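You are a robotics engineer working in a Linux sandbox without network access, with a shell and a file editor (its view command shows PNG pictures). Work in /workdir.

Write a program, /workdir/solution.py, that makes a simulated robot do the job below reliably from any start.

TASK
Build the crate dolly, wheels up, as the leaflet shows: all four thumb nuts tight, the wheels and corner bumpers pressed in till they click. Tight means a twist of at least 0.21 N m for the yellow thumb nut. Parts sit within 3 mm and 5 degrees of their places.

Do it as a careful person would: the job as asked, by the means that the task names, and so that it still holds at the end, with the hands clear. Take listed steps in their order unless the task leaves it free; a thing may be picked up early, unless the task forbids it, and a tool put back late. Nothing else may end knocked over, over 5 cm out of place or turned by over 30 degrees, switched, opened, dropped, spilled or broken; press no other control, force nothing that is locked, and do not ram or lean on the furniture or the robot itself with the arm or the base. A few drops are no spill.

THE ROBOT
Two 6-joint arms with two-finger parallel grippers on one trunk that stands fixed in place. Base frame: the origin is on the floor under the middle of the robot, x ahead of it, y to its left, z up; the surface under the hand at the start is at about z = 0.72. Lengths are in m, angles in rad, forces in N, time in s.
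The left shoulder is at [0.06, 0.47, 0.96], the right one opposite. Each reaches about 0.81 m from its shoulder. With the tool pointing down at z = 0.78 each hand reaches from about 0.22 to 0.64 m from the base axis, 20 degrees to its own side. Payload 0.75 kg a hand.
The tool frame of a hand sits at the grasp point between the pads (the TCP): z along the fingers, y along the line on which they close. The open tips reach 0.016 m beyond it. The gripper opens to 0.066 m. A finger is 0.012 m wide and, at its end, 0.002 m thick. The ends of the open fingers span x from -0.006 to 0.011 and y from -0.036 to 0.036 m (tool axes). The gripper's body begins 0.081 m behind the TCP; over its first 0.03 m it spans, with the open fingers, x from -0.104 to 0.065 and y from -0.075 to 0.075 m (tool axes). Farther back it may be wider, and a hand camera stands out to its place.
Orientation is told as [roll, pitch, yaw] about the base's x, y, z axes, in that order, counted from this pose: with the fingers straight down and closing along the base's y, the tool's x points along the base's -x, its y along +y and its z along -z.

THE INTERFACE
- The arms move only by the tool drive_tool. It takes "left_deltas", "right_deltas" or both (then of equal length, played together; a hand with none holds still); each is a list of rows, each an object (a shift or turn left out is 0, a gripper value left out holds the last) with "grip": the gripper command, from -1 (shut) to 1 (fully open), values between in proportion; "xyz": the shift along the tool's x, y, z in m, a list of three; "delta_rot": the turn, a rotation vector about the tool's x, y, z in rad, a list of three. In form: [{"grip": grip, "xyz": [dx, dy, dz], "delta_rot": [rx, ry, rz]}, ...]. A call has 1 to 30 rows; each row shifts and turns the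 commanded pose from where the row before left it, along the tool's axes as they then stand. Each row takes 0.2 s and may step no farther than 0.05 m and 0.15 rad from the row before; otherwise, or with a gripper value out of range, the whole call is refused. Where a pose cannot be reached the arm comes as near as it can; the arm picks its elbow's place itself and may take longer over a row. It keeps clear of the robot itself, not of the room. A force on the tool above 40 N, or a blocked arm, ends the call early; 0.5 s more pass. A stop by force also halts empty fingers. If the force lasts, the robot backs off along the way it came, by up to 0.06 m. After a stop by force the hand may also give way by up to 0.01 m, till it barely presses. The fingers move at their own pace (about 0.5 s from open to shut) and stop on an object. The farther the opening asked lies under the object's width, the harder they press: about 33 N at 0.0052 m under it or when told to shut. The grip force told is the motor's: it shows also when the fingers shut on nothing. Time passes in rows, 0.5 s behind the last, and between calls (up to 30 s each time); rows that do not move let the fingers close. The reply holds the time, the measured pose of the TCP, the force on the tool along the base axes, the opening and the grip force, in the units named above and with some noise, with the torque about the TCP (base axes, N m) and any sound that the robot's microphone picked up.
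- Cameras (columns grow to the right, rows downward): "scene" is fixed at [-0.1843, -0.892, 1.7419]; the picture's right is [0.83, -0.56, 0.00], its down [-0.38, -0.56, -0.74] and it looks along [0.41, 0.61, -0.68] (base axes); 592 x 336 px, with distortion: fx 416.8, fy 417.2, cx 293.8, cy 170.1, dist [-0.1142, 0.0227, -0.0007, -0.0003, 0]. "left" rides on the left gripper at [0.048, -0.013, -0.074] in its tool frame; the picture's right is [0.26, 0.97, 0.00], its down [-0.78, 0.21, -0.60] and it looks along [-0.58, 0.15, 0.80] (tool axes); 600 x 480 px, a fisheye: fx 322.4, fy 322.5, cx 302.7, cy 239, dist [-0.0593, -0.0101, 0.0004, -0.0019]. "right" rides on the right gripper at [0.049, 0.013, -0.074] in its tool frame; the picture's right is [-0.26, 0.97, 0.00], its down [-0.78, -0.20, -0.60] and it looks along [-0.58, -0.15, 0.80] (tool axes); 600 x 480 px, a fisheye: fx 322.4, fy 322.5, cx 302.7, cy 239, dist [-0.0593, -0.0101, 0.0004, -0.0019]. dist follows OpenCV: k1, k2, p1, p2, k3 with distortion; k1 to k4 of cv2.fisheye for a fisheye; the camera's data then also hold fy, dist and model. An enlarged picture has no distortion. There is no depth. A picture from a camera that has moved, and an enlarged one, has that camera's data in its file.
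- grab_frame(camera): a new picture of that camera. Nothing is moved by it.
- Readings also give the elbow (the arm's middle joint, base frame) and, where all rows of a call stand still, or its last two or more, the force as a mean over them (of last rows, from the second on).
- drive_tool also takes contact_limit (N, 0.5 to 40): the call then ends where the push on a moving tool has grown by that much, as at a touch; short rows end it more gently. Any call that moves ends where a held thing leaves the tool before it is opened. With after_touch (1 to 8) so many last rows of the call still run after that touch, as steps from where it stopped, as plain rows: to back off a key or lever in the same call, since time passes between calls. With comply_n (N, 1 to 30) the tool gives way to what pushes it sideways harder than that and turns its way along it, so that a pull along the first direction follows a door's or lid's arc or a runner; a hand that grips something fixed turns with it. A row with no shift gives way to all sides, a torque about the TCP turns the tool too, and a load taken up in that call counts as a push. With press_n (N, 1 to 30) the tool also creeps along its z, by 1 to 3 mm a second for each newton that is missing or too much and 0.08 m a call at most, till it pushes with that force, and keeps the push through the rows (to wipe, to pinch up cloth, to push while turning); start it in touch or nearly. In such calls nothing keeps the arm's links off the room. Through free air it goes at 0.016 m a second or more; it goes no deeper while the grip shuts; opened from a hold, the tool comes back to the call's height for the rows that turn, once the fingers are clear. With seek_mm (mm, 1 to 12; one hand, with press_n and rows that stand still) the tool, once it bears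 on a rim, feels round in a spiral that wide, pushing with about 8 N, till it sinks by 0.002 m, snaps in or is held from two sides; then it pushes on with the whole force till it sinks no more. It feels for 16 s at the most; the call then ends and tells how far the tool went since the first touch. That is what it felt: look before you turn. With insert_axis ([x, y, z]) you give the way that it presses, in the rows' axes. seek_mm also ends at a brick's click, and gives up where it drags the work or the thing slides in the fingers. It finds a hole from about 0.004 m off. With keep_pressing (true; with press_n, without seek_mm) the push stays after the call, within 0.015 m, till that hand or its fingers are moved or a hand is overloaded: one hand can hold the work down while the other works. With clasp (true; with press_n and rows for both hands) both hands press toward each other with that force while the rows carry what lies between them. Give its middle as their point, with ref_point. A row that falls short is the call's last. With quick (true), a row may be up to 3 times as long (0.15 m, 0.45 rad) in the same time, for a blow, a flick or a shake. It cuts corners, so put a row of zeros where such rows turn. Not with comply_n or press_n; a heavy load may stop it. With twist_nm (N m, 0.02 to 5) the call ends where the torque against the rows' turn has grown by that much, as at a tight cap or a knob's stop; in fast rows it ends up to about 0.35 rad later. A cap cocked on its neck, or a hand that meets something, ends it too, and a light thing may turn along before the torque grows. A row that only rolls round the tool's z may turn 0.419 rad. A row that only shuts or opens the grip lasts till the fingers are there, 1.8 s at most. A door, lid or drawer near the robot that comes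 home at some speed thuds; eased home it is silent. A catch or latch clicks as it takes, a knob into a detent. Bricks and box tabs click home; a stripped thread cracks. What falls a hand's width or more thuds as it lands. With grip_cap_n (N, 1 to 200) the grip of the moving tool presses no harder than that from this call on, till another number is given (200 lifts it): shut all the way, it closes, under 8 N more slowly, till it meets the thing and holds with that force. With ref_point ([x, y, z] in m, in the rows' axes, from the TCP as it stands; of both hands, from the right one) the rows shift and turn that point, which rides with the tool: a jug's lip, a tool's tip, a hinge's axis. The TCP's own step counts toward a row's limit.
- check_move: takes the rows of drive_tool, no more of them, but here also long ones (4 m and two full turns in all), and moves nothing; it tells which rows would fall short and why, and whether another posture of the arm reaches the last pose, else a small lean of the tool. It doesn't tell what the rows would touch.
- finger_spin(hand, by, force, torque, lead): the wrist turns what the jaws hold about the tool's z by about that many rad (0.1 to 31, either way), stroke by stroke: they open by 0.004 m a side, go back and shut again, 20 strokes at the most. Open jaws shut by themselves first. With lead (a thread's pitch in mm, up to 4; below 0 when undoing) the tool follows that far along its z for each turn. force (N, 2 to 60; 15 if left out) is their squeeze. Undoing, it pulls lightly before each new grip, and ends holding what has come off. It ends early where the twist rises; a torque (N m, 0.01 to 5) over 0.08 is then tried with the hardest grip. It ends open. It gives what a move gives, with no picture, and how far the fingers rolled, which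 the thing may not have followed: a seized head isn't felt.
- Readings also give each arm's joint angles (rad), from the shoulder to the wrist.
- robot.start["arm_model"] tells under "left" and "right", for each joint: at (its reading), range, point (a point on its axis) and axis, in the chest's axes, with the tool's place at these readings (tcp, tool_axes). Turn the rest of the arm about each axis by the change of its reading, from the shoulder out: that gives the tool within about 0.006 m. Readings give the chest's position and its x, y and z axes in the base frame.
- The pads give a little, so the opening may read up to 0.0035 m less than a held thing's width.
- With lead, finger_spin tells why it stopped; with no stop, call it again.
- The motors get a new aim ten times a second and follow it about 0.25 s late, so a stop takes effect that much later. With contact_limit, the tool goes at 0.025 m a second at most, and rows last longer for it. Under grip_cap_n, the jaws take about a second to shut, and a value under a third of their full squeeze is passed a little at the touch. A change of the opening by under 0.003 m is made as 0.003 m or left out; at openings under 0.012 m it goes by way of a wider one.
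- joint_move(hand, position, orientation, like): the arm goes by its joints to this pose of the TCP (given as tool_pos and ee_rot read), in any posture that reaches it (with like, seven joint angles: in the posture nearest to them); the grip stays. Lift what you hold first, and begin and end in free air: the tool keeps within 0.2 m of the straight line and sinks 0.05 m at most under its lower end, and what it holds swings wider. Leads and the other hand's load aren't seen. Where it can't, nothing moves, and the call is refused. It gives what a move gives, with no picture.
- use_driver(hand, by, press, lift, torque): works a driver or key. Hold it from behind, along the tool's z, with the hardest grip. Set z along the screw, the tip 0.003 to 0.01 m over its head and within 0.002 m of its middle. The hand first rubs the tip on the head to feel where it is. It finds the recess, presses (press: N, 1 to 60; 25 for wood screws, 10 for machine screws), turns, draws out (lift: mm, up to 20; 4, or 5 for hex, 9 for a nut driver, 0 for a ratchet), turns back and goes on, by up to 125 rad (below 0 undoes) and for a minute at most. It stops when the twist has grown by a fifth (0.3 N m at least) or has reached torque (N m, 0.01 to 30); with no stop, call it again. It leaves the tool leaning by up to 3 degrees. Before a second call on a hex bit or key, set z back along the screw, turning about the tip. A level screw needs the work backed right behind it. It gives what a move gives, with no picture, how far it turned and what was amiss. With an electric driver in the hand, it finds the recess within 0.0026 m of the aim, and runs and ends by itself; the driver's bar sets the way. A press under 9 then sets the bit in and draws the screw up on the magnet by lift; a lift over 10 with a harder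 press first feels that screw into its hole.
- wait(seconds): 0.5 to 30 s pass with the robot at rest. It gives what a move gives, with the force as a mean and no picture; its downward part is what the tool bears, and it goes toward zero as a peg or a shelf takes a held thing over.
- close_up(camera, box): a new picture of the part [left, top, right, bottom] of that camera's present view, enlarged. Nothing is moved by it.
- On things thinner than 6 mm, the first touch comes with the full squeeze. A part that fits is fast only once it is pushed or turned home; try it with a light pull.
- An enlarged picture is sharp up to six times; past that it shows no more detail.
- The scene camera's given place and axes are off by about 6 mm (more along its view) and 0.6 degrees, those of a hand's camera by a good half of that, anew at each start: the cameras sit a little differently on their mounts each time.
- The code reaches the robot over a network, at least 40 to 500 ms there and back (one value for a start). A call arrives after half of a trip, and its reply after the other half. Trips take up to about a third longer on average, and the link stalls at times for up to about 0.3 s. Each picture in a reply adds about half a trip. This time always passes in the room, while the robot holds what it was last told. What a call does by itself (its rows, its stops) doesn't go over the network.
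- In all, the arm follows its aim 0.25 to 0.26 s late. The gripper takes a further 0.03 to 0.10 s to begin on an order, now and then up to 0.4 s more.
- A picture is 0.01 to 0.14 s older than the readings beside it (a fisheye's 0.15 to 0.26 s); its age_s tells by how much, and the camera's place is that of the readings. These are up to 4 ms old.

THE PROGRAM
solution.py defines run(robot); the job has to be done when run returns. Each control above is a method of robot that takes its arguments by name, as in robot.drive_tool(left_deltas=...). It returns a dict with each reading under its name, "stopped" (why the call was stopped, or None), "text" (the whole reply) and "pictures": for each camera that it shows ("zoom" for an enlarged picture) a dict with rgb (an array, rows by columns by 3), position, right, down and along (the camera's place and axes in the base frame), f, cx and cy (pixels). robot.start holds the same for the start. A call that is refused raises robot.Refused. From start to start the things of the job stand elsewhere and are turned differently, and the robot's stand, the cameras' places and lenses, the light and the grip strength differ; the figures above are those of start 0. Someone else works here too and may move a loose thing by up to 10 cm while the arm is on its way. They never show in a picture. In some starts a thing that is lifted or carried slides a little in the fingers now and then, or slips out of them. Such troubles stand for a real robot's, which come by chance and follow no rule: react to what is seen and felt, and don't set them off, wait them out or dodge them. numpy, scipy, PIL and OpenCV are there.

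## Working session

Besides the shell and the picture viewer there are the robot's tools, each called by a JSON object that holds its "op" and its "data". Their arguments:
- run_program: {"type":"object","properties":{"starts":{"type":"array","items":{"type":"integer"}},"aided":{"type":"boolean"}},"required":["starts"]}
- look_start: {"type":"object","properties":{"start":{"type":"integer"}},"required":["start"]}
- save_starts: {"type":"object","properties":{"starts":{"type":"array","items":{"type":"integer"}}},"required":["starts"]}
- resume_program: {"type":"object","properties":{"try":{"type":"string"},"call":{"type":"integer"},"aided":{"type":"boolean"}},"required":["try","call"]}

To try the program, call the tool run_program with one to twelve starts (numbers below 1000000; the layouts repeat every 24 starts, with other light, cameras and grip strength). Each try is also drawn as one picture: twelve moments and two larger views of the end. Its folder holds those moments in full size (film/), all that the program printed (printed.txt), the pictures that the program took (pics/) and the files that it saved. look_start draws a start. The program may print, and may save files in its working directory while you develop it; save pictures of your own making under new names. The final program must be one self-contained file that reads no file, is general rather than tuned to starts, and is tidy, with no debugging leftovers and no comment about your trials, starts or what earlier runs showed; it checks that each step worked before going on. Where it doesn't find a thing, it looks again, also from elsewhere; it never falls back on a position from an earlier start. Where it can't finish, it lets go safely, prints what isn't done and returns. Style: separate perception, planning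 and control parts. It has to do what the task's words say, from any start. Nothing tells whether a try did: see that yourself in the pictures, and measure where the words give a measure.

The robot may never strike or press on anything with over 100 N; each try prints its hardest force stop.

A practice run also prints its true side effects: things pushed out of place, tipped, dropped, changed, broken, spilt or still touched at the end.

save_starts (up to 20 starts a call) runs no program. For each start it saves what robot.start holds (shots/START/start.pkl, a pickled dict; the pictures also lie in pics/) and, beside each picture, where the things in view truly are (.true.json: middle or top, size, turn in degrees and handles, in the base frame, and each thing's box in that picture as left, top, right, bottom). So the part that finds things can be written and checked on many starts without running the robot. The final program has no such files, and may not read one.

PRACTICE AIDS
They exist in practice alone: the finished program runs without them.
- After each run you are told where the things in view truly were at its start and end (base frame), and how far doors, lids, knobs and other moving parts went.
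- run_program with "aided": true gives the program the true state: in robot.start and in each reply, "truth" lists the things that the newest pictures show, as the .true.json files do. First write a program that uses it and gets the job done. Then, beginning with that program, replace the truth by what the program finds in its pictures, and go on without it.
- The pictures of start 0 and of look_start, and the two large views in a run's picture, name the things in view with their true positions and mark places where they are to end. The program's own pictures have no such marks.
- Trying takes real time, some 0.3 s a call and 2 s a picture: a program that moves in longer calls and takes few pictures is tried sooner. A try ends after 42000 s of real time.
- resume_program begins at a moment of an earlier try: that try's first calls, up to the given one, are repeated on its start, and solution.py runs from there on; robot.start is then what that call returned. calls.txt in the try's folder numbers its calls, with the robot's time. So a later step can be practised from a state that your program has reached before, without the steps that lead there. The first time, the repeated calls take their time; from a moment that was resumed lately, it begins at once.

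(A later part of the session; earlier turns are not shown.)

```bash
cd /workdir/tmp; cat t_seek.py; python3 t_seek.py bumper '02[4-6]' | cut -c1-260 | head -90
```

```text
import sys,glob
from jd import *
kind=sys.argv[1]; n=0
for d in sorted(glob.glob('/workdir/runs/%s_*'%sys.argv[2])):
    run=d.split('/')[-1]; J={(e['n'],e['side']):e for e in joints(run)}; cur=None
    for l in open(d+'/x.txt'):
        w=l.replace('[',' ').replace(']',' ').split()
        if len(w)<2: continue
        if w[1]=='CHECKPOINT' and cur is not None:
            n+=1
            if any(x[0] in'SM' for x in cur[2:]): print(*cur)
            cur=None
        if w[1:3]==['STEP','carry'] and w[4]==kind and w[-1] in('left','right','near','far'): cur=[run[9:]+':'+w[0],w[3][0]+'>'+w[-2][0]+w[-1][0]]; side=w[3]
        if cur is None: continue
        if w[1]=='go': lean=w[w.index('lean')+1]
        if w[1]=='lined': e=J.get((int(w[0]),side)); cur.append('| b%.2f ln%s'%(e['q1'][2]-.1974,lean) if e else '|')
        if w[1]=='lower': cur.append('%.0f'%(float(w[2])+float(w[4])))
        if w[1]=='lower': rise=float(w[2])
        if w[1]=='SEEK': cur.append('S%.0f(%.0f,%.0f)'%(rise+float(w[2]),float(w[3]),float(w[4])))
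        if w[1]=='MISS': cur.append('M(%s)'%','.join('%.0f'%float(x) for x in w[-3:]))
        if w[1]=='TROUBLE': cur.append('T:'+' '.join(w[2:8]))
print(n)
84:1149 r>fr | b0.94 ln2 14 S6(-1,-0) 6 S2(1,0) 1
84:1224 l>nl | b1.20 ln11 13 S13(2,-1) M(2,-0,13) | b1.25 ln11 11 3 1
84:1277 r>nr | b1.45 ln31 12 S3(0,1) 3 2
85:1103 l>fl | b0.76 ln12 11 S2(0,0) 4 3
85:1170 l>nl | b1.03 ln0 14 S14(1,-1) M(2,-0,13) | b1.03 ln0 8 2 1
85:1217 r>nr | b1.71 ln13 13 S15(2,-0) M(1,-0,15) T:something is in the way of
86:1145 l>fl | b0.57 ln12 11 S1(3,-2) 1 1
86:1257 l>nl | b1.39 ln24 11 S1(-0,-1) 1 0
86:1296 r>nr | b0.77 ln45 12 S5(-1,2) 5 5 S1(-8,14) M(-0,-3,4) T:something is in the way of
87:982 r>fr | b0.91 ln2 12 S3(3,1) 2 2 T:the deck is not where it
87:1054 l>fl | b0.93 ln10 12 S12(-2,-2) M(-2,-2,12) | b0.94 ln10 11 S12(1,0) M(1,-0,13) | b0.97 ln10 12 S14(3,-2) M(1,-2,13) | b0.98 ln10 12 S12(1,2) M(2,0,12) T:the far left bumper does not
89:1013 r>fr | b0.92 ln2 13 S2(0,-2) 2 2
92:1041 l>fl | b0.94 ln1 13 S13(3,-0) M(3,-0,14) | b0.98 ln1 14 S2(0,1) 2 2
92:1167 l>nl | b1.63 ln0 14 S14(1,-2) M(2,-2,14) | b1.64 ln0 8 4 2
92:1215 r>nr | b1.32 ln12 12 S13(-4,0) M(-2,-2,11) | b1.31 ln12 12 S12(-1,0) M(-2,0,12) | b1.31 ln12 12 S12(-3,-0) M(-2,-1,12) | b1.30 ln12 11 S5(4,1) 5 4 S1(-4,0)
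95:1068 l>fl | b0.73 ln2 13 S1(-2,1) 1 4 S2(1,-0)
95:1250 r>nr | b1.66 ln15 14 S14(2,0) M(2,-0,14) | b1.69 ln15 7 2 1
100:1024 r>fr | b0.81 ln2 | 12 S1(-1,-2) 1 1
102:1032 r>fr | b1.17 ln10 14 S14(-1,0) M(-2,2,14) | b1.19 ln10 12 S13(0,1) M(-1,4,12) | b1.19 ln10 11 10 S0(-0,-2) -0
102:1161 l>nl | b0.87 ln0 12 S1(0,0) 1 0
102:1196 r>nr | b1.46 ln12 11 S4(0,-0) 4 4 T:the near right bumper is not
102:1224 r>nr | b1.68 ln0 12 S5(2,2) 5 4 M(0,0,26) | b2.01 ln0 8 2 0
103:1107 l>fl | b0.61 ln9 12 S3(1,-0) 3 2
104:1144 l>fl | b0.70 ln24 15 S15(2,-1) M(3,-3,14) | b0.74 ln24 7 2 2
105:966 l>fl | b0.91 ln2 14 S2(-4,3) 2 2
105:1112 r>nr | b1.46 ln12 12 S3(-0,1) 9 S3(0,1) 5
106:1125 r>fr | b1.13 ln3 14 S15(0,0) M(1,3,13) | b1.14 ln3 9 3 0
106:1173 l>fl | b0.49 ln37 14 S3(4,-1) 6
106:1275 l>nl | b0.81 ln8 11 S1(0,0) 1 1
107:1115 r>nr | b1.70 ln0 12 S3(1,0) 3 2
107:1153 l>nl | b1.58 ln8 13 S12(2,-3) M(2,-3,12) | b1.58 ln8 10 5 1
96:979 l>fl | b0.97 ln2 13 S2(-2,1) 2 2
96:1018 r>fr | b0.92 ln2 13 S13(0,0) M(1,1,14) | b0.95 ln2 11 S2(-1,0) 2 1
97:1017 l>fl | b0.79 ln2 13 S13(2,-1) M(2,-2,13) | b0.78 ln2 12 S1(-4,2) 1 0
97:1070 r>fr | b1.05 ln2 12 S13(2,1) M(2,0,12) | b1.07 ln2 12 S1(-2,-1) 1 0
99:1131 r>fr | b0.99 ln2 10 9 S-0(1,-1) -0
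99:1241 r>nr | b1.50 ln8 11 S0(0,-1) 0 0
108:1145 r>fr | b0.90 ln2 12 S3(-2,-2) 5 1
108:1190 l>fl | b0.61 ln3 11 S1(1,-0) 1 1
108:1285 r>nr | b1.60 ln23 12 S2(0,-0) 2 2
109:958 r>fr | b1.38 ln2 13 S13(0,-0) M(-0,1,12) | b1.38 ln2 12 S12(-0,0) M(0,2,12) | b1.38 ln2 12 S0(1,-0) 0 0
109:1085 l>nl | b0.70 ln12 11 S6(2,-1) 7 S7(2,-2) T:the deck is not where it
109:1124 l>nl | b1.08 ln0 13 S2(-0,0) 2 1
110:1136 l>fl | b0.48 ln10 12 S19(2,1) M(-6,5,18) | b0.39 ln10 12 S3(3,-2) 7 S3(4,-3) 20 S30(11,-6) T:the bumper has slid too far
110:1185 r>fr | b0.41 ln15 14 S2(-3,-3) 4 3
110:1226 l>fl | b0.54 ln23 13 S9(1,-2) 9 S5(-1,1) 6 M(0,1,6) | b0.71 ln23 4 3 2
110:1340 r>nr | b1.28 ln45 14 S7(-0,2) 7 S7(-3,-0) T:the bumper has slid too far
110:1399 r>nr | b1.33 ln45 14 S13(1,1) M(2,-0,14) | b1.34 ln45 14 S14(0,2) M(1,1,14) | b1.34 ln45 14 S14(0,-0) M(0,1,13) | b1.31 ln45 13 S10(-0,-1) 2 2
111:1025 l>fl | b0.79 ln11 12 S12(2,-1) M(0,-2,12) | b0.81 ln11 12 S12(1,-0) M(-0,-1,12) | b0.80 ln11 11 S11(0,-1) M(-2,-2,12) | b0.80 ln11 11 S-0(-5,5) -0 -0
111:1127 r>nr | b1.34 ln0 11 S0(0,0) 0 0
111:1166 l>nl | b1.58 ln45 13 S13(2,-0) M(2,-0,14) | b1.59 ln45 14 S15(0,-1) M(0,-2,15) | b1.59 ln45 14 S14(2,-1) M(2,-1,14) | b1.60 ln45 6 2 2
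113:1052 r>fr | b0.95 ln2 13 S1(-1,0) 1 1
113:1162 r>nr | b1.47 ln12 12 S12(1,-1) M(2,-1,12) | b1.48 ln12 9 4 0
114:1219 r>fr | b0.81 ln30 13 S2(-4,-6) 2 4
115:1268 r>fr | b0.67 ln11 12 S3(1,-1) 3 1
115:1315 l>fl | b0.47 ln23 13 S2(0,-1) 2 1
115:1437 r>nr | b1.64 ln24 11 S1(0,-1) 1 0
116:986 r>fr | b0.97 ln2 11 S2(2,-0) 2 2
116:1054 l>nl | b1.63 ln0 13 S13(-1,1) M(-2,0,12) | b1.69 ln0 9 3 1
117:1312 r>nr | b1.73 ln24 14 S14(1,0) M(1,2,14) | b1.72 ln24 13 S14(-1,2) M(-0,2,14) | b1.73 ln24 14 S14(1,-1) M(1,-0,14) | b1.72 ln24 13 S13(0,0) M(0,1,14) T:the near right bumper does not
117:1374 r>nr | b1.50 ln0 13 S1(0,1) 1 1
118:1250 r>fr | b0.72 ln2 13 S1(1,-0) 1 2
118:1319 r>nr | b1.74 ln8 12 S2(-1,-1) 2 1
118:1353 l>nl | b1.22 ln8 12 S0(1,0) 0 0
119:1002 r>fr | b0.60 ln3 14 S13(0,-2) M(-0,-2,13) | b0.61 ln3 15 S15(0,0) M(-2,0,14) | b0.60 ln3 14 S14(2,1) M(2,2,14) | b0.56 ln3 14 S17(2,-0) M(2,2,16) T:the far right bumper does not
119:1115 r>fr | b0.71 ln10 13 S6(-0,-1) 2 1
143
```

```bash
cd /workdir; grep -n -i "bumper\|PEG" src/p1b_kit.py src/p4b_world.py | head -60
```

```text
src/p1b_kit.py:13:PEG_X, PEG_Y = 112 * MM, 187 * MM
src/p1b_kit.py:15:STUD_HEIGHT, PEG_HEIGHT = 26 * MM, 12.8 * MM
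src/p1b_kit.py:19:NUT_HEIGHT, BUMPER_HEIGHT = 16 * MM, 21 * MM
src/p1b_kit.py:52:                                              (PEG_X, PEG_Y, 5.7 * MM, PEG_HEIGHT, 1.2 * MM)):
src/p1b_kit.py:126:def bumper_shape():
src/p1b_kit.py:129:    shape.lathe(BUMPER_PROFILE, ())
src/p1b_kit.py:136:def squashed_bumper_shape(share):
src/p1b_kit.py:138:    shape.loft([circle(r, z) * (1.1 - 0.1 * share, share, 1) for r, z in BUMPER_PROFILE], ())
src/p1b_kit.py:143:    """A part between jaws that are this far apart: they squash a bumper along its y."""
src/p1b_kit.py:144:    if kind == "bumper":
src/p1b_kit.py:145:        return squashed_bumper_shape(round(float(np.interp(jaws, (30 * MM, 34 * MM), (0.85, 1))), 2))
src/p1b_kit.py:176:BUMPER_PROFILE = millimetres([(15, 0), (18, 3), (18, 18), (15, 21)])
src/p1b_kit.py:186:          "fork": fork_shape(), "nut": nut_shape(), "wheel": wheel_shape(), "bumper": bumper_shape()}
src/p1b_kit.py:193:         "bumper": millimetres([(0, 0, 10), *circle(11, 10, 6)])}
src/p4b_world.py:7:KINDS = ("brace", "fork", "nut", "wheel", "bumper")
src/p4b_world.py:8:UNFASTENED = {"brace": 0.0, "fork": 0.0, "nut": 7.5 * MM, "wheel": 1 * MM, "bumper": 1 * MM}
src/p4b_world.py:9:COUNTS = {"brace": 2, "fork": 4, "nut": 4, "wheel": 4, "bumper": 4}
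src/p4b_world.py:37:        self.is_handle = kind == "bumper" and local[0, 3] < 0
src/p4b_world.py:65:                  Seat("bumper", name, pose((sx * PEG_X, sy * PEG_Y, 0)))]
src/p4b_world.py:137:        """The open seats in the leaflet's order; last come the near pegs, by which the deck is moved."""
```

```bash
cd /workdir/tmp; cat > t_bw.py <<'E'
import sys,glob
rows=[]
for d in sorted(glob.glob('/workdir/runs/%s_*'%sys.argv[1])):
    run=d.split('/')[-1]; cur=None
    for l in open(d+'/x.txt'):
        w=l.replace('[',' ').replace(']',' ').split()
        if len(w)<2: continue
        if w[1]=='CHECKPOINT' and cur is not None:
            rows.append(cur); cur=None
        if w[1:3]==['STEP','carry'] and w[4]=='bumper' and w[-1] in('left','right','near','far'): cur=dict(id=run[9:]+':'+w[0],to=w[3][0]+'>'+w[-2][0]+w[-1][0],grip=w[w.index('grip')+1],seek=0,miss=0,w=0,sq=0,lean=0,down=None,lined=None,first=None)
        if cur is None: continue
        if w[1]=='gripped': cur['w'],cur['sq']=float(w[2]),float(w[3])
        if w[1]=='go': cur['lean']=int(w[w.index('lean')+1])
        if w[1]=='SEEK': cur['seek']+=1
        if w[1]=='MISS': cur['miss']+=1
        if w[1]=='lined' and cur['lined'] is None: cur['lined']=[float(x) for x in w[3:6]]
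        if w[1]=='lower' and cur['first'] is None: cur['first']=[float(w[2])+float(w[4])]+[float(x) for x in w[5:8]]
        if w[1]=='down': cur['down']=[float(x) for x in w[2:5]]
rows.sort(key=lambda r:r['w'])
for r in rows: print(r['id'],r['to'],'g'+r['grip'],'w%.1f sq%.0f ln%d'%(r['w'],r['sq'],r['lean']),'S'*r['seek']+'M'*r['miss'],r['first'] and round(r['first'][0]),end=' | ')
E
python3 t_bw.py '02[4-6]'; echo; sed -n 120,150p ../src/p1b_kit.py; sed -n 25,60p ../src/p4b_world.py; grep -n "bumper" ../src/p7_room.py ../src/p8_plan.py ../src/p6_sight.py
```

```text
87:1219 l>nl g8 w0.0 sq0 ln14  None | 102:1025 r>fr g0 w0.0 sq0 ln0  None | 103:1099 l>fl g7 w0.0 sq0 ln12  None | 107:1037 r>fr g0 w0.0 sq0 ln0  None | 113:1210 l>nl g7 w0.0 sq0 ln12  None | 119:995 l>fl g0 w0.0 sq0 ln0  None | 109:1021 l>fl g0 w30.0 sq33 ln3  9 | 109:1124 l>nl g0 w30.0 sq32 ln0 S 13 | 118:1319 r>nr g1 w30.2 sq31 ln8 S 12 | 107:1115 r>nr g0 w30.3 sq31 ln0 S 12 | 109:1158 r>nr g7 w30.3 sq33 ln12  9 | 113:1093 l>fl g0 w30.3 sq32 ln3  6 | 104:1218 l>nl g0 w30.4 sq32 ln0  6 | 106:1275 l>nl g1 w30.4 sq32 ln8 S 11 | 97:1017 l>fl g0 w30.4 sq33 ln2 SSM 13 | 117:1160 l>fl g0 w30.5 sq32 ln3  7 | 117:1312 r>nr g3 w30.5 sq33 ln24 SSSSMMMM 14 | 119:1002 r>fr g0 w30.5 sq31 ln3 SSSSMMMM 14 | 107:1045 r>fr g1 w30.6 sq33 ln10  9 | 109:958 r>fr g0 w30.6 sq33 ln2 SSSMM 13 | 109:1085 l>nl g7 w30.6 sq33 ln12 SS 11 | 113:1162 r>nr g7 w30.6 sq33 ln12 SM 12 | 104:1144 l>fl g3 w30.7 sq33 ln24 SM 15 | 104:1254 r>nr g1 w30.7 sq33 ln8  5 | 117:1200 r>fr g0 w30.7 sq31 ln2  6 | 95:1212 l>nl g7 w30.8 sq32 ln12  11 | 95:1250 r>nr g2 w30.8 sq33 ln15 SM 14 | 101:1104 r>fr g0 w30.8 sq27 ln2  8 | 106:1125 r>fr g0 w30.8 sq32 ln3 SM 14 | 106:1173 l>fl g5 w30.8 sq32 ln37 S 14 | 106:1236 r>nr g1 w30.8 sq32 ln8  7 | 97:1148 r>nr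 g7 w30.8 sq32 ln12  7 | 118:1250 r>fr g0 w30.8 sq32 ln2 S 13 | 118:1353 l>nl g1 w30.8 sq32 ln8 S 12 | 85:1217 r>nr g7 w30.9 sq31 ln13 SM 13 | 94:1149 l>fl g0 w30.9 sq32 ln3  7 | 94:1218 r>nr g1 w30.9 sq32 ln8  9 | 107:1153 l>nl g1 w30.9 sq33 ln8 SM 13 | 113:1052 r>fr g0 w30.9 sq31 ln2 S 13 | 113:1217 l>nl g1 w30.9 sq32 ln8  8 | 119:1227 r>nr g7 w30.9 sq31 ln12  8 | 87:982 r>fr g0 w31.0 sq30 ln2 S 12 | 87:1054 l>fl g7 w31.0 sq31 ln10 SSSSMMMM 12 | 87:1185 r>nr g1 w31.0 sq31 ln8  8 | 87:1223 l>nl g6 w31.0 sq30 ln44  7 | 104:1111 r>fr g0 w31.0 sq31 ln2  5 | 105:966 l>fl g0 w31.0 sq30 ln2 S 14 | 96:979 l>fl g0 w31.0 sq32 ln2 S 13 | 96:1018 r>fr g0 w31.0 sq32 ln2 SSM 13 | 96:1101 l>nl g0 w31.0 sq32 ln0  7 | 117:1273 l>nl g0 w31.0 sq32 ln0  7 | 94:1111 r>fr g0 w31.1 sq30 ln2  8 | 97:1070 r>fr g0 w31.1 sq32 ln2 SSM 12 | 97:1186 l>nl g7 w31.1 sq33 ln12  8 | 114:1291 l>nl g0 w31.1 sq32 ln0  8 | 118:1207 l>fl g0 w31.1 sq31 ln2  7 | 119:1072 l>fl g1 w31.1 sq32 ln10  7 | 85:1064 r>fr g0 w31.2 sq31 ln2  6 | 85:1103 l>fl g7 w31.2 sq33 ln12 S 11 | 95:1068 l>fl g0 w31.2 sq32 ln2 SS 13 | 95:1113 r>fr g0 w31.2 sq33 ln2  8 | 103:1107 l>fl g1 w31.2 sq31 ln9 S 12 | 103:1219 l>nl g7 w31.2 sq30 ln12  10 | 111:1127 r>nr g0 w31.2 sq28 ln0 S 11 | 117:1374 r>nr g0 w31.2 sq31 ln0 S 13 | 87:1018 r>fr g1 w31.3 sq30 ln5  8 | 87:1120 l>fl g0 w31.3 sq31 ln2  11 | 89:1052 l>fl g0 w31.3 sq32 ln2  9 | 89:1155 l>nl g7 w31.3 sq32 ln12  8 | 107:1000 l>fl g0 w31.3 sq32 ln2  7 | 96:1136 r>nr g7 w31.3 sq31 ln12  8 | 98:1081 r>fr g0 w31.4 sq28 ln1  6 | 98:1123 l>fl g0 w31.4 sq28 ln2  10 | 99:1087 l>fl g0 w31.4 sq25 ln2  10 | 99:1131 r>fr g0 w31.4 sq26 ln2 S 10 | 115:1315 l>fl g8 w31.4 sq27 ln23 S 13 | 119:1115 r>fr g7 w31.4 sq32 ln10 S 13 | 119:1189 l>nl g7 w31.4 sq32 ln12  8 | 85:1170 l>nl g0 w31.5 sq32 ln0 SM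 14 | 102:1032 r>fr g1 w31.5 sq26 ln10 SSSMM 14 | 111:984 r>fr g0 w31.5 sq26 ln2  9 | 111:1166 l>nl g6 w31.5 sq28 ln45 SSSMMM 13 | 114:1219 r>fr g4 w31.5 sq33 ln30 S 13 | 116:986 r>fr g0 w31.5 sq32 ln2 S 11 | 116:1054 l>nl g0 w31.5 sq32 ln0 SM 13 | 116:1106 r>nr g7 w31.5 sq33 ln12  9 | 84:1224 l>nl g7 w31.6 sq27 ln11 SM 13 | 91:1160 l>fl g8 w31.6 sq31 ln24  10 | 92:1041 l>fl g0 w31.6 sq28 ln1 SSM 13 | 94:1260 l>nl g1 w31.6 sq32 ln8  8 | 100:1138 r>nr g0 w31.6 sq27 ln0  7 | 103:1069 r>fr g7 w31.6 sq30 ln10  6 | 103:1182 r>nr g1 w31.6 sq30 ln8  7 | 115:1268 r>fr g7 w31.6 sq28 ln11 S 12 | 86:1145 l>fl g7 w31.7 sq29 ln12 S 11 | 91:1119 r>fr g7 w31.7 sq31 ln10  7 | 92:1090 r>fr g0 w31.7 sq27 ln2  8 | 92:1215 r>nr g7 w31.7 sq28 ln12 SSSSSMMM 12 | 102:1161 l>nl g0 w31.7 sq27 ln0 S 12 | 102:1196 r>nr g7 w31.7 sq27 ln12 S 11 | 105:1112 r>nr g16 w31.7 sq31 ln12 SS 12 | 99:1197 l>nl g0 w31.7 sq25 ln0  10 | 99:1241 r>nr g1 w31.7 sq26 ln8 S 11 | 110:1226 l>fl g3 w31.7 sq26 ln23 SSM 13 | 100:1024 r>fr g0 w31.8 sq27 ln2 S 12 | 100:1175 l>nl g7 w31.8 sq27 ln12  7 | 110:1136 l>fl g7 w31.8 sq25 ln10 SSSSM 12 | 110:1185 r>fr g2 w31.8 sq26 ln15 S 14 | 110:1399 r>nr g6 w31.8 sq27 ln45 SSSSMMM 14 | 111:1025 l>fl g7 w31.8 sq28 ln11 SSSSMMM 12 | 92:1167 l>nl g0 w31.9 sq27 ln0 SM 14 | 98:1187 l>nl g7 w31.9 sq27 ln12  8 | 108:1145 r>fr g0 w31.9 sq33 ln2 S 12 | 108:1190 l>fl g0 w31.9 sq32 ln3 S 11 | 108:1252 l>nl g7 w31.9 sq31 ln12  8 | 108:1285 r>nr g3 w31.9 sq33 ln23 S 12 | 114:1182 l>fl g7 w31.9 sq33 ln10  10 | 115:1390 l>nl g3 w31.9 sq28 ln24  8 | 115:1437 r>nr g3 w31.9 sq28 ln24 S 11 | 116:945 l>fl g0 w31.9 sq31 ln2  9 | 89:1013 r>fr g0 w32.0 sq32 ln2 S 13 | 89:1125 r>nr g7 w32.0 sq33 ln12  8 | 100:1068 l>fl g0 w32.0 sq26 ln2  8 | 101:1141 l>fl g7 w32.0 sq26 ln10  10 | 101:1214 l>nl g7 w32.0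 sq26 ln12  7 | 101:1250 r>nr g4 w32.0 sq27 ln30  7 | 102:1092 l>fl g3 w32.0 sq26 ln24  9 | 105:1008 r>fr g9 w32.0 sq30 ln3  8 | 105:1078 l>nl g0 w32.0 sq30 ln0  8 | 114:1333 r>nr g3 w32.0 sq32 ln24  7 | 86:1188 r>fr g8 w32.1 sq28 ln24  11 | 86:1257 l>nl g8 w32.1 sq28 ln24 S 11 | 86:1296 r>nr g15 w32.1 sq28 ln45 SSM 12 | 86:1340 r>nr g0 w32.1 sq28 ln0  7 | 91:1229 l>nl g3 w32.1 sq30 ln24  8 | 91:1266 r>nr g3 w32.1 sq30 ln24  8 | 98:1226 r>nr g7 w32.2 sq28 ln12  7 | 110:1298 l>nl g3 w32.2 sq25 ln24  7 | 110:1340 r>nr g15 w32.2 sq26 ln45 SS 14 | 84:1113 l>fl g0 w32.3 sq27 ln2  6 | 84:1149 r>fr g0 w32.3 sq26 ln2 SS 14 | 84:1277 r>nr g4 w32.3 sq27 ln31 S 12 | 102:1224 r>nr g0 w35.1 sq28 ln0 SM 12 | 
    shape.colour = "red"
    shape.mark(18 * MM, pose((0, 0, 10.1 * MM)))
    shape.mark(18 * MM, pose((0, 0, -10.1 * MM), DOWN))
    return shape


def bumper_shape():
    """Origin in the middle of the underside."""
    shape = Shape("dark")
    shape.lathe(BUMPER_PROFILE, ())
    shape.weight = 0.5
    shape.mark(6.5 * MM, pose(axes=DOWN))
    return shape


@cache
def squashed_bumper_shape(share):
    shape = Shape("dark")
    shape.loft([circle(r, z) * (1.1 - 0.1 * share, share, 1) for r, z in BUMPER_PROFILE], ())
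    return shape


def held_shape(kind, jaws):
    """A part between jaws that are this far apart: they squash a bumper along its y."""
    if kind == "bumper":
        return squashed_bumper_shape(round(float(np.interp(jaws, (30 * MM, 34 * MM), (0.85, 1))), 2))
    return SHAPES[kind]


def trunk_shape():
    """The beam between the shoulders, in the base frame."""
    def shape(self):
        return held_shape(self.kind, self.jaws) if self.held else SHAPES[self.kind]


class Seat:
    """A place on the deck for a part."""

    carrier = "deck"

    def __init__(self, kind, name, local):
        self.kind, self.name, self.local = kind, name, local
        self.part, self.done, self.leeway, self.silent_presses = None, False, 0.0, 0
        self.is_handle = kind == "bumper" and local[0, 3] < 0

    def __str__(self):
        return f"{self.name} {self.kind}"

    def misfit(self, local):
        """How far a part at this pose on the deck is from the seat: sideways, upwards, and in angle."""
        shift, axes = local[:3, 3] - self.local[:3, 3], self.local[:3, :3].T @ local[:3, :3]
        lean, yaw = angle_between(axes[:, 2], EZ), math.atan2(axes[1, 0], axes[0, 0])
        lean = min(lean, math.pi - lean) if self.kind == "wheel" else lean
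        yaw = {"brace": wrapped(yaw, math.pi), "fork": yaw}.get(self.kind, 0)
        return math.hypot(*shift[:2]), shift[2], math.hypot(lean, yaw)

    def holds(self, local, slack=1.0):
        """Whether a part at this pose is on the seat, if not yet fastened."""
        aside, rise, angle = self.misfit(local)
        return max(aside, -rise) < 3 * MM * slack and rise < UNFASTENED[self.kind] + 2.5 * MM and angle < 0.12 * slack


def make_seats():
    rows = {1: "far", -1: "near"}
    seats = [Seat("brace", rows[sx], pose((sx * ROW, 0, 0))) for sx in rows]
    for sx, sy in CORNERS:
        name = rows[sx] + (" left" if sy > 0 else " right")
../src/p7_room.py:142:        "bumper": [grip_from_above(0, pitch, (0, 0, 12), lowest, 36, cost)
../src/p7_room.py:175:SYMMETRIES = {"brace": spins(2), "fork": spins(1), "nut": spins(24), "bumper": spins(24),
../src/p8_plan.py:52:    if kind == "bumper" and isinstance(place, Seat):
../src/p8_plan.py:172:PRESS_OPENINGS = {"wheel": 22 * MM, "bumper": 0.0}
../src/p8_plan.py:182:    top = BUMPER_HEIGHT if kind == "bumper" else math.sqrt(WHEEL_RADIUS ** 2 - (PRESS_OPENINGS[kind] / 2) ** 2)
../src/p8_plan.py:183:    yaws = range(0, 360, 10) if kind == "bumper" else [base + yaw for base in (0, 180) for yaw in range(-30, 31, 10)]
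../src/p8_plan.py:213:SIDE_SPOTS = {"nut": side_spots("nut", 14.7 * MM), "bumper": side_spots("bumper", 18 * MM)}
../src/p6_sight.py:78:    "bumper": Looks("dark", 0.016, 0.013, 0.7, 0.6, 0.011, resting("bumper", [0], 1), resting("bumper", [15], 8),
../src/p6_sight.py:79:                    resting("bumper", [90], 10)),
../src/p6_sight.py:82:         "bumper": ((BUMPER_HEIGHT, 0.0), np.arange(4, 10, 0.4) * MM)}
../src/p6_sight.py:83:HINTED = {"brace": 0.2, "bumper": 0.42}
../src/p6_sight.py:88:    """Whether a level nut or bumper shows its other face than this pose has it; only the underside bears a ring."""
../src/p6_sight.py:442:            if kind == "bumper":
```

```bash
cd /workdir; cat src/devtail.py; cat build.py; cat tmp/t_fake.py; grep -n "upgrade" -A14 tmp/off.py | head -50
```

```text
# development logging
import pickle, sys, time, types
np.set_printoptions(precision=1, suppress=True, linewidth=220)
LOG = {}


def note(*a):
    print(LOG["robot"]._n, *['%.2f' % x if isinstance(x, (float, np.floating)) else x for x in a], file=LOG["f"], flush=True)


def show(view, tag, bodies, others=()):
    LOG["k"] = LOG.get("k", 0) + 1
    image = cv2.resize(view.rgb[:, :, ::-1], None, fx=2, fy=2)
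    for x, y in Outline(view, bodies, others).pixels:
        cv2.circle(image, (int(2 * x + 1), int(2 * y + 1)), 1, (0, 255, 0), -1)
    cv2.imwrite('o%04d_%s%d.jpg' % (LOG["robot"]._n, tag, LOG["k"] % 10), image, [cv2.IMWRITE_JPEG_QUALITY, 70])


def checkpoint(job):
    robot, job.rig.robot = job.rig.robot, None
    with open('s%04d.pkl' % robot._n, 'wb') as f:
        pickle.dump(job, f)
    job.rig.robot = robot
    note('CHECKPOINT t=%.0f cpu=%.0f' % (robot._time, time.process_time()))
    if job.troubles >= 12 or time.time() - robot._t > 6800:
        job.troubles = job.MOST_TROUBLES
        raise SystemExit


class Logged:
    def __init__(s, robot):
        s._r, s.start, s.Refused, s._f = robot, robot.start, robot.Refused, open('log.pkl', 'wb')
        s._n, s._time, s._t = 0, 0, time.time()
        s._dump('start', {}, robot.start)

    def _dump(s, name, kw, r):
        r = dict(r)
        r['pictures'] = {c: {a: b for a, b in p.items() if a != 'rgb'} for c, p in r.get('pictures', {}).items()}
        pickle.dump((s._n, name, kw, r, time.time() - s._t), s._f)
        s._f.flush()

    def __getattr__(s, name):
        def call(**kw):
            if time.time() - s._t > 7500:
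                raise SystemExit('wall time')
            r = getattr(s._r, name)(**kw)
            s._n, s._time = s._n + 1, r.get('time', s._time)
            s._dump(name, kw, r)
            return r
        return call


def run(robot):
    module = sys.modules['p10_job'] = types.ModuleType('p10_job')
    for name, thing in list(globals().items()):
        if isinstance(thing, type) and thing.__module__ == Job.__module__ and thing is not Job:
            thing.__module__ = 'p10_job'
            setattr(module, name, thing)
    Job.__module__, module.Job = 'p10_job', Job
    LOG.update(f=open('x.txt', 'w'), robot=Logged(robot))
    try:
        run_job(LOG["robot"])
    except SystemExit:
        print('stopped early')
"""build.py dev|final : put src/p*.py together into solution.py"""
import re,sys
ORDER='p0_base p1_shape p2_kin p1b_kit p3_view p4_belief p4b_world p6_sight p7_room p8_plan p5_hand p9_work p10_job'.split()
dev=sys.argv[1]=='dev'
out=[]
for name in ORDER:
    lines=[]
    for line in open('/workdir/src/%s.py'%name).read().split('\n'):
        if re.match(r'from (p\d\w*|devlog|collections|contextlib|functools) import',line): continue
        if line.endswith('#D') and not dev: continue
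        if line.lstrip().startswith('#R '):
            if dev: continue
            line=line.replace('#R ','')
        lines.append(line)
    out.append('\n'.join(lines).strip('\n'))
text='\n\n\n'.join(out)+'\n'
text=text.replace('import math\n','import math\nfrom collections import Counter, namedtuple\nfrom contextlib import contextmanager, suppress\nfrom functools import cache\n',1)
text=re.sub(r'\n{4,}','\n\n\n',text)
if dev:
    text=text.replace('\ndef run(robot):','\ndef run_job(robot):')+open('/workdir/src/devtail.py').read()
open(sys.argv[2] if len(sys.argv)>2 else '/workdir/solution.py','w').write(text)
print(len(text.split('\n')),'lines')
"""smoke test of the control code with an ideal arm and no pictures"""
import sys; sys.path.insert(0,'/workdir/src')
import t_plan, devlog
from t_plan import *
from p10_job import *
import p10_job
class Refused(Exception): pass
class Robot:
    Refused=Refused
    def __init__(s,start):
        s.start=start; s.cmd={k:read_pose(start,k) for k in SIDES}; s.w={k:.066 for k in SIDES}; s._n=0; s._time=0; s.heard=None; s.spun={}; s.tw=0
    def reply(s):
        r=dict(s.start,stopped=None,text='',heard=s.heard,time=s._time); s.heard=None; s._n+=1
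        for k in SIDES:
            h=s.job.rig.hands[k]; T=h.chain.forward(h.chain.solve(s.cmd[k])-h.lead(h.goal)) if s.moved.get(k) else h.chain.forward(h.q)
            r[k+'_tool_pos']=T[:3,3]; r[k+'_ee_rot']=Rotation.from_matrix(T[:3,:3]@DOWN).as_euler('xyz'); r[k+'_width']=s.w[k]; r[k+'_finger_force']=33.
            r[k+'_torque']=-s.tw*T[:3,2]; r[k+'_contact_force']=[0,0,0]
        return r
    def joint_move(s,hand,position,orientation,like):
        s.cmd[hand]=pose(position,Rotation.from_euler('xyz',orientation).as_matrix()@DOWN); s.moved={hand:1}; return s.reply()
    def drive_tool(s,quick=False,**kw):
        s.moved={}; st=s.step
        for k in SIDES:
            rows=kw.get(k+'_deltas')
            if not rows: continue
            assert 1<=len(rows)<=30; s.moved[k]=1
            for row in rows:
                x,r=np.array(row.get('xyz',[0,0,0.])),np.array(row.get('delta_rot',[0,0,0.]))
                assert np.linalg.norm(x)<=.05 and np.linalg.norm(r)<=(.45 if quick else .15),row
                s.cmd[k]=s.cmd[k]@pose(x,turn(r))
                if isinstance(st,Fasten) and st.seat.kind=='nut' and s.w[k]<.03 and k==st.hand.side:
                    s.spun[st.seat]=s.spun.get(st.seat,0)+r[2]; s.tw=max(0,s.spun[st.seat]-37.7)*.75
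                if 'grip' in row:
                    assert -1<=row['grip']<=1; s.w[k]=(row['grip']+1)/2*.066; s.tw=0
                    if row['grip']==-1: s.w[k]=st.grip.width-.001 if isinstance(st,Carry) else .011 if isinstance(st,Shift) or k!=st.hand.side else .0285 if st.seat.kind=='nut' else 0
        s._time+=.2*len(rows or kw.get('left_deltas'))+.8
        if sys._getframe(4).f_locals.get('force',0).__class__ is int and sys._getframe(4).f_locals.get('force',0)>20: s.heard='snap'
        return s.reply()
def go(lay):
    rig,w=setup(lay); R=Robot(rig.robot.start); job=Job(R); R.job=job; R.step=None
    job.rig.belief.frames.update(rig.belief.frames); job.world.parts=w.parts
    for n in('mat','deck'): job.rig.belief.loosen(n,spreads(1,1,.001,.001))
    S=job.sight; S.look=S.look_at_deck=lambda hand:(setattr(R,'_n',R._n+1),setattr(R,'_time',R._time+.5)); S.locate=lambda v,p,w:(w==3 and job.world.put(p,job.world.carrier_frame(R.step.spot.carrier)@R.step.spot.local),True)[1]; S.locate_load=lambda *a:True
    def refit(view,part,spread,frame=None):
        if part.kind=='nut': frame=job.world.deck@shifted(part.seat.local,max(0,7.5-R.spun.get(part.seat,0)/6.283*1.25)*MM*EZ)
        return frame,.6
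    S.refit=refit; job.find_missing=lambda:False
    old=job.skill_for
    def sf(step): R.step=step; return old(step)
    job.skill_for=sf; p10_job.checkpoint=lambda j:None
    devlog.S.f=open('fake.txt','w'); devlog.S.robot=R
    for h in job.rig.hands.values(): h.restart()
    job.build(); job.finish(); print(lay,'calls',R._n,'time %.0f'%R._time,'troubles',job.troubles)
for a in sys.argv[1:]: go(int(a))
16:def upgrade(job):
17-    for p in job.world.parts: p.__dict__.setdefault('tumbled',False); p.__dict__.setdefault('jaws',.066); p.__dict__.setdefault('absences',0)
18-    job.world.__dict__.setdefault('dropped',set()); job.world.__dict__.setdefault('absent',[]); job.rig.__dict__.setdefault('clicked',False)
19-    job.planner.__dict__.setdefault('impasses',round(job.planner.__dict__.pop('slack',0)*1000)); job.planner.__dict__.setdefault('may_improvise',False)
20-    return job
21-def views(run,first,last,look=True):
22-    d='/workdir/runs/'+run; P=pics(run) if glob.glob(d+'/pics/*') else {}
23-    cks=[int(f[-8:-4]) for f in glob.glob(d+'/s[0-9]*.pkl')]
24:    k=max(c for c in cks if c<first); job=upgrade(pickle.load(open(d+'/s%04d.pkl'%k,'rb'))); job.rig.robot=r=Fake()
25-    for n,name,kw,rep,t in load(d):
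26-        if k<n<=last:
27-            if name=='grab_frame':
28-                if kw['camera']=='scene': continue
29-                r.pic=pic(P[n]) if P else dict(rep['pictures'][kw['camera']],rgb=clean(d,n))
30-                if r.pic['rgb'] is None: continue
31-                v=job.sight.look(job.rig.hands[kw['camera']])
32-                if n>=first: yield n,job,v
33-            elif 'left_width' in rep: job.rig.read(rep)
34-def at(run,call):
35-    return list(views(run,call,call))[-1][1:]
36-def over(view,kind,frame): return overlay(view,[Body(SHAPES[kind],frame)],())
37-def tilt(f): return angle_between(f[:3,2],EZ)/DEG
```

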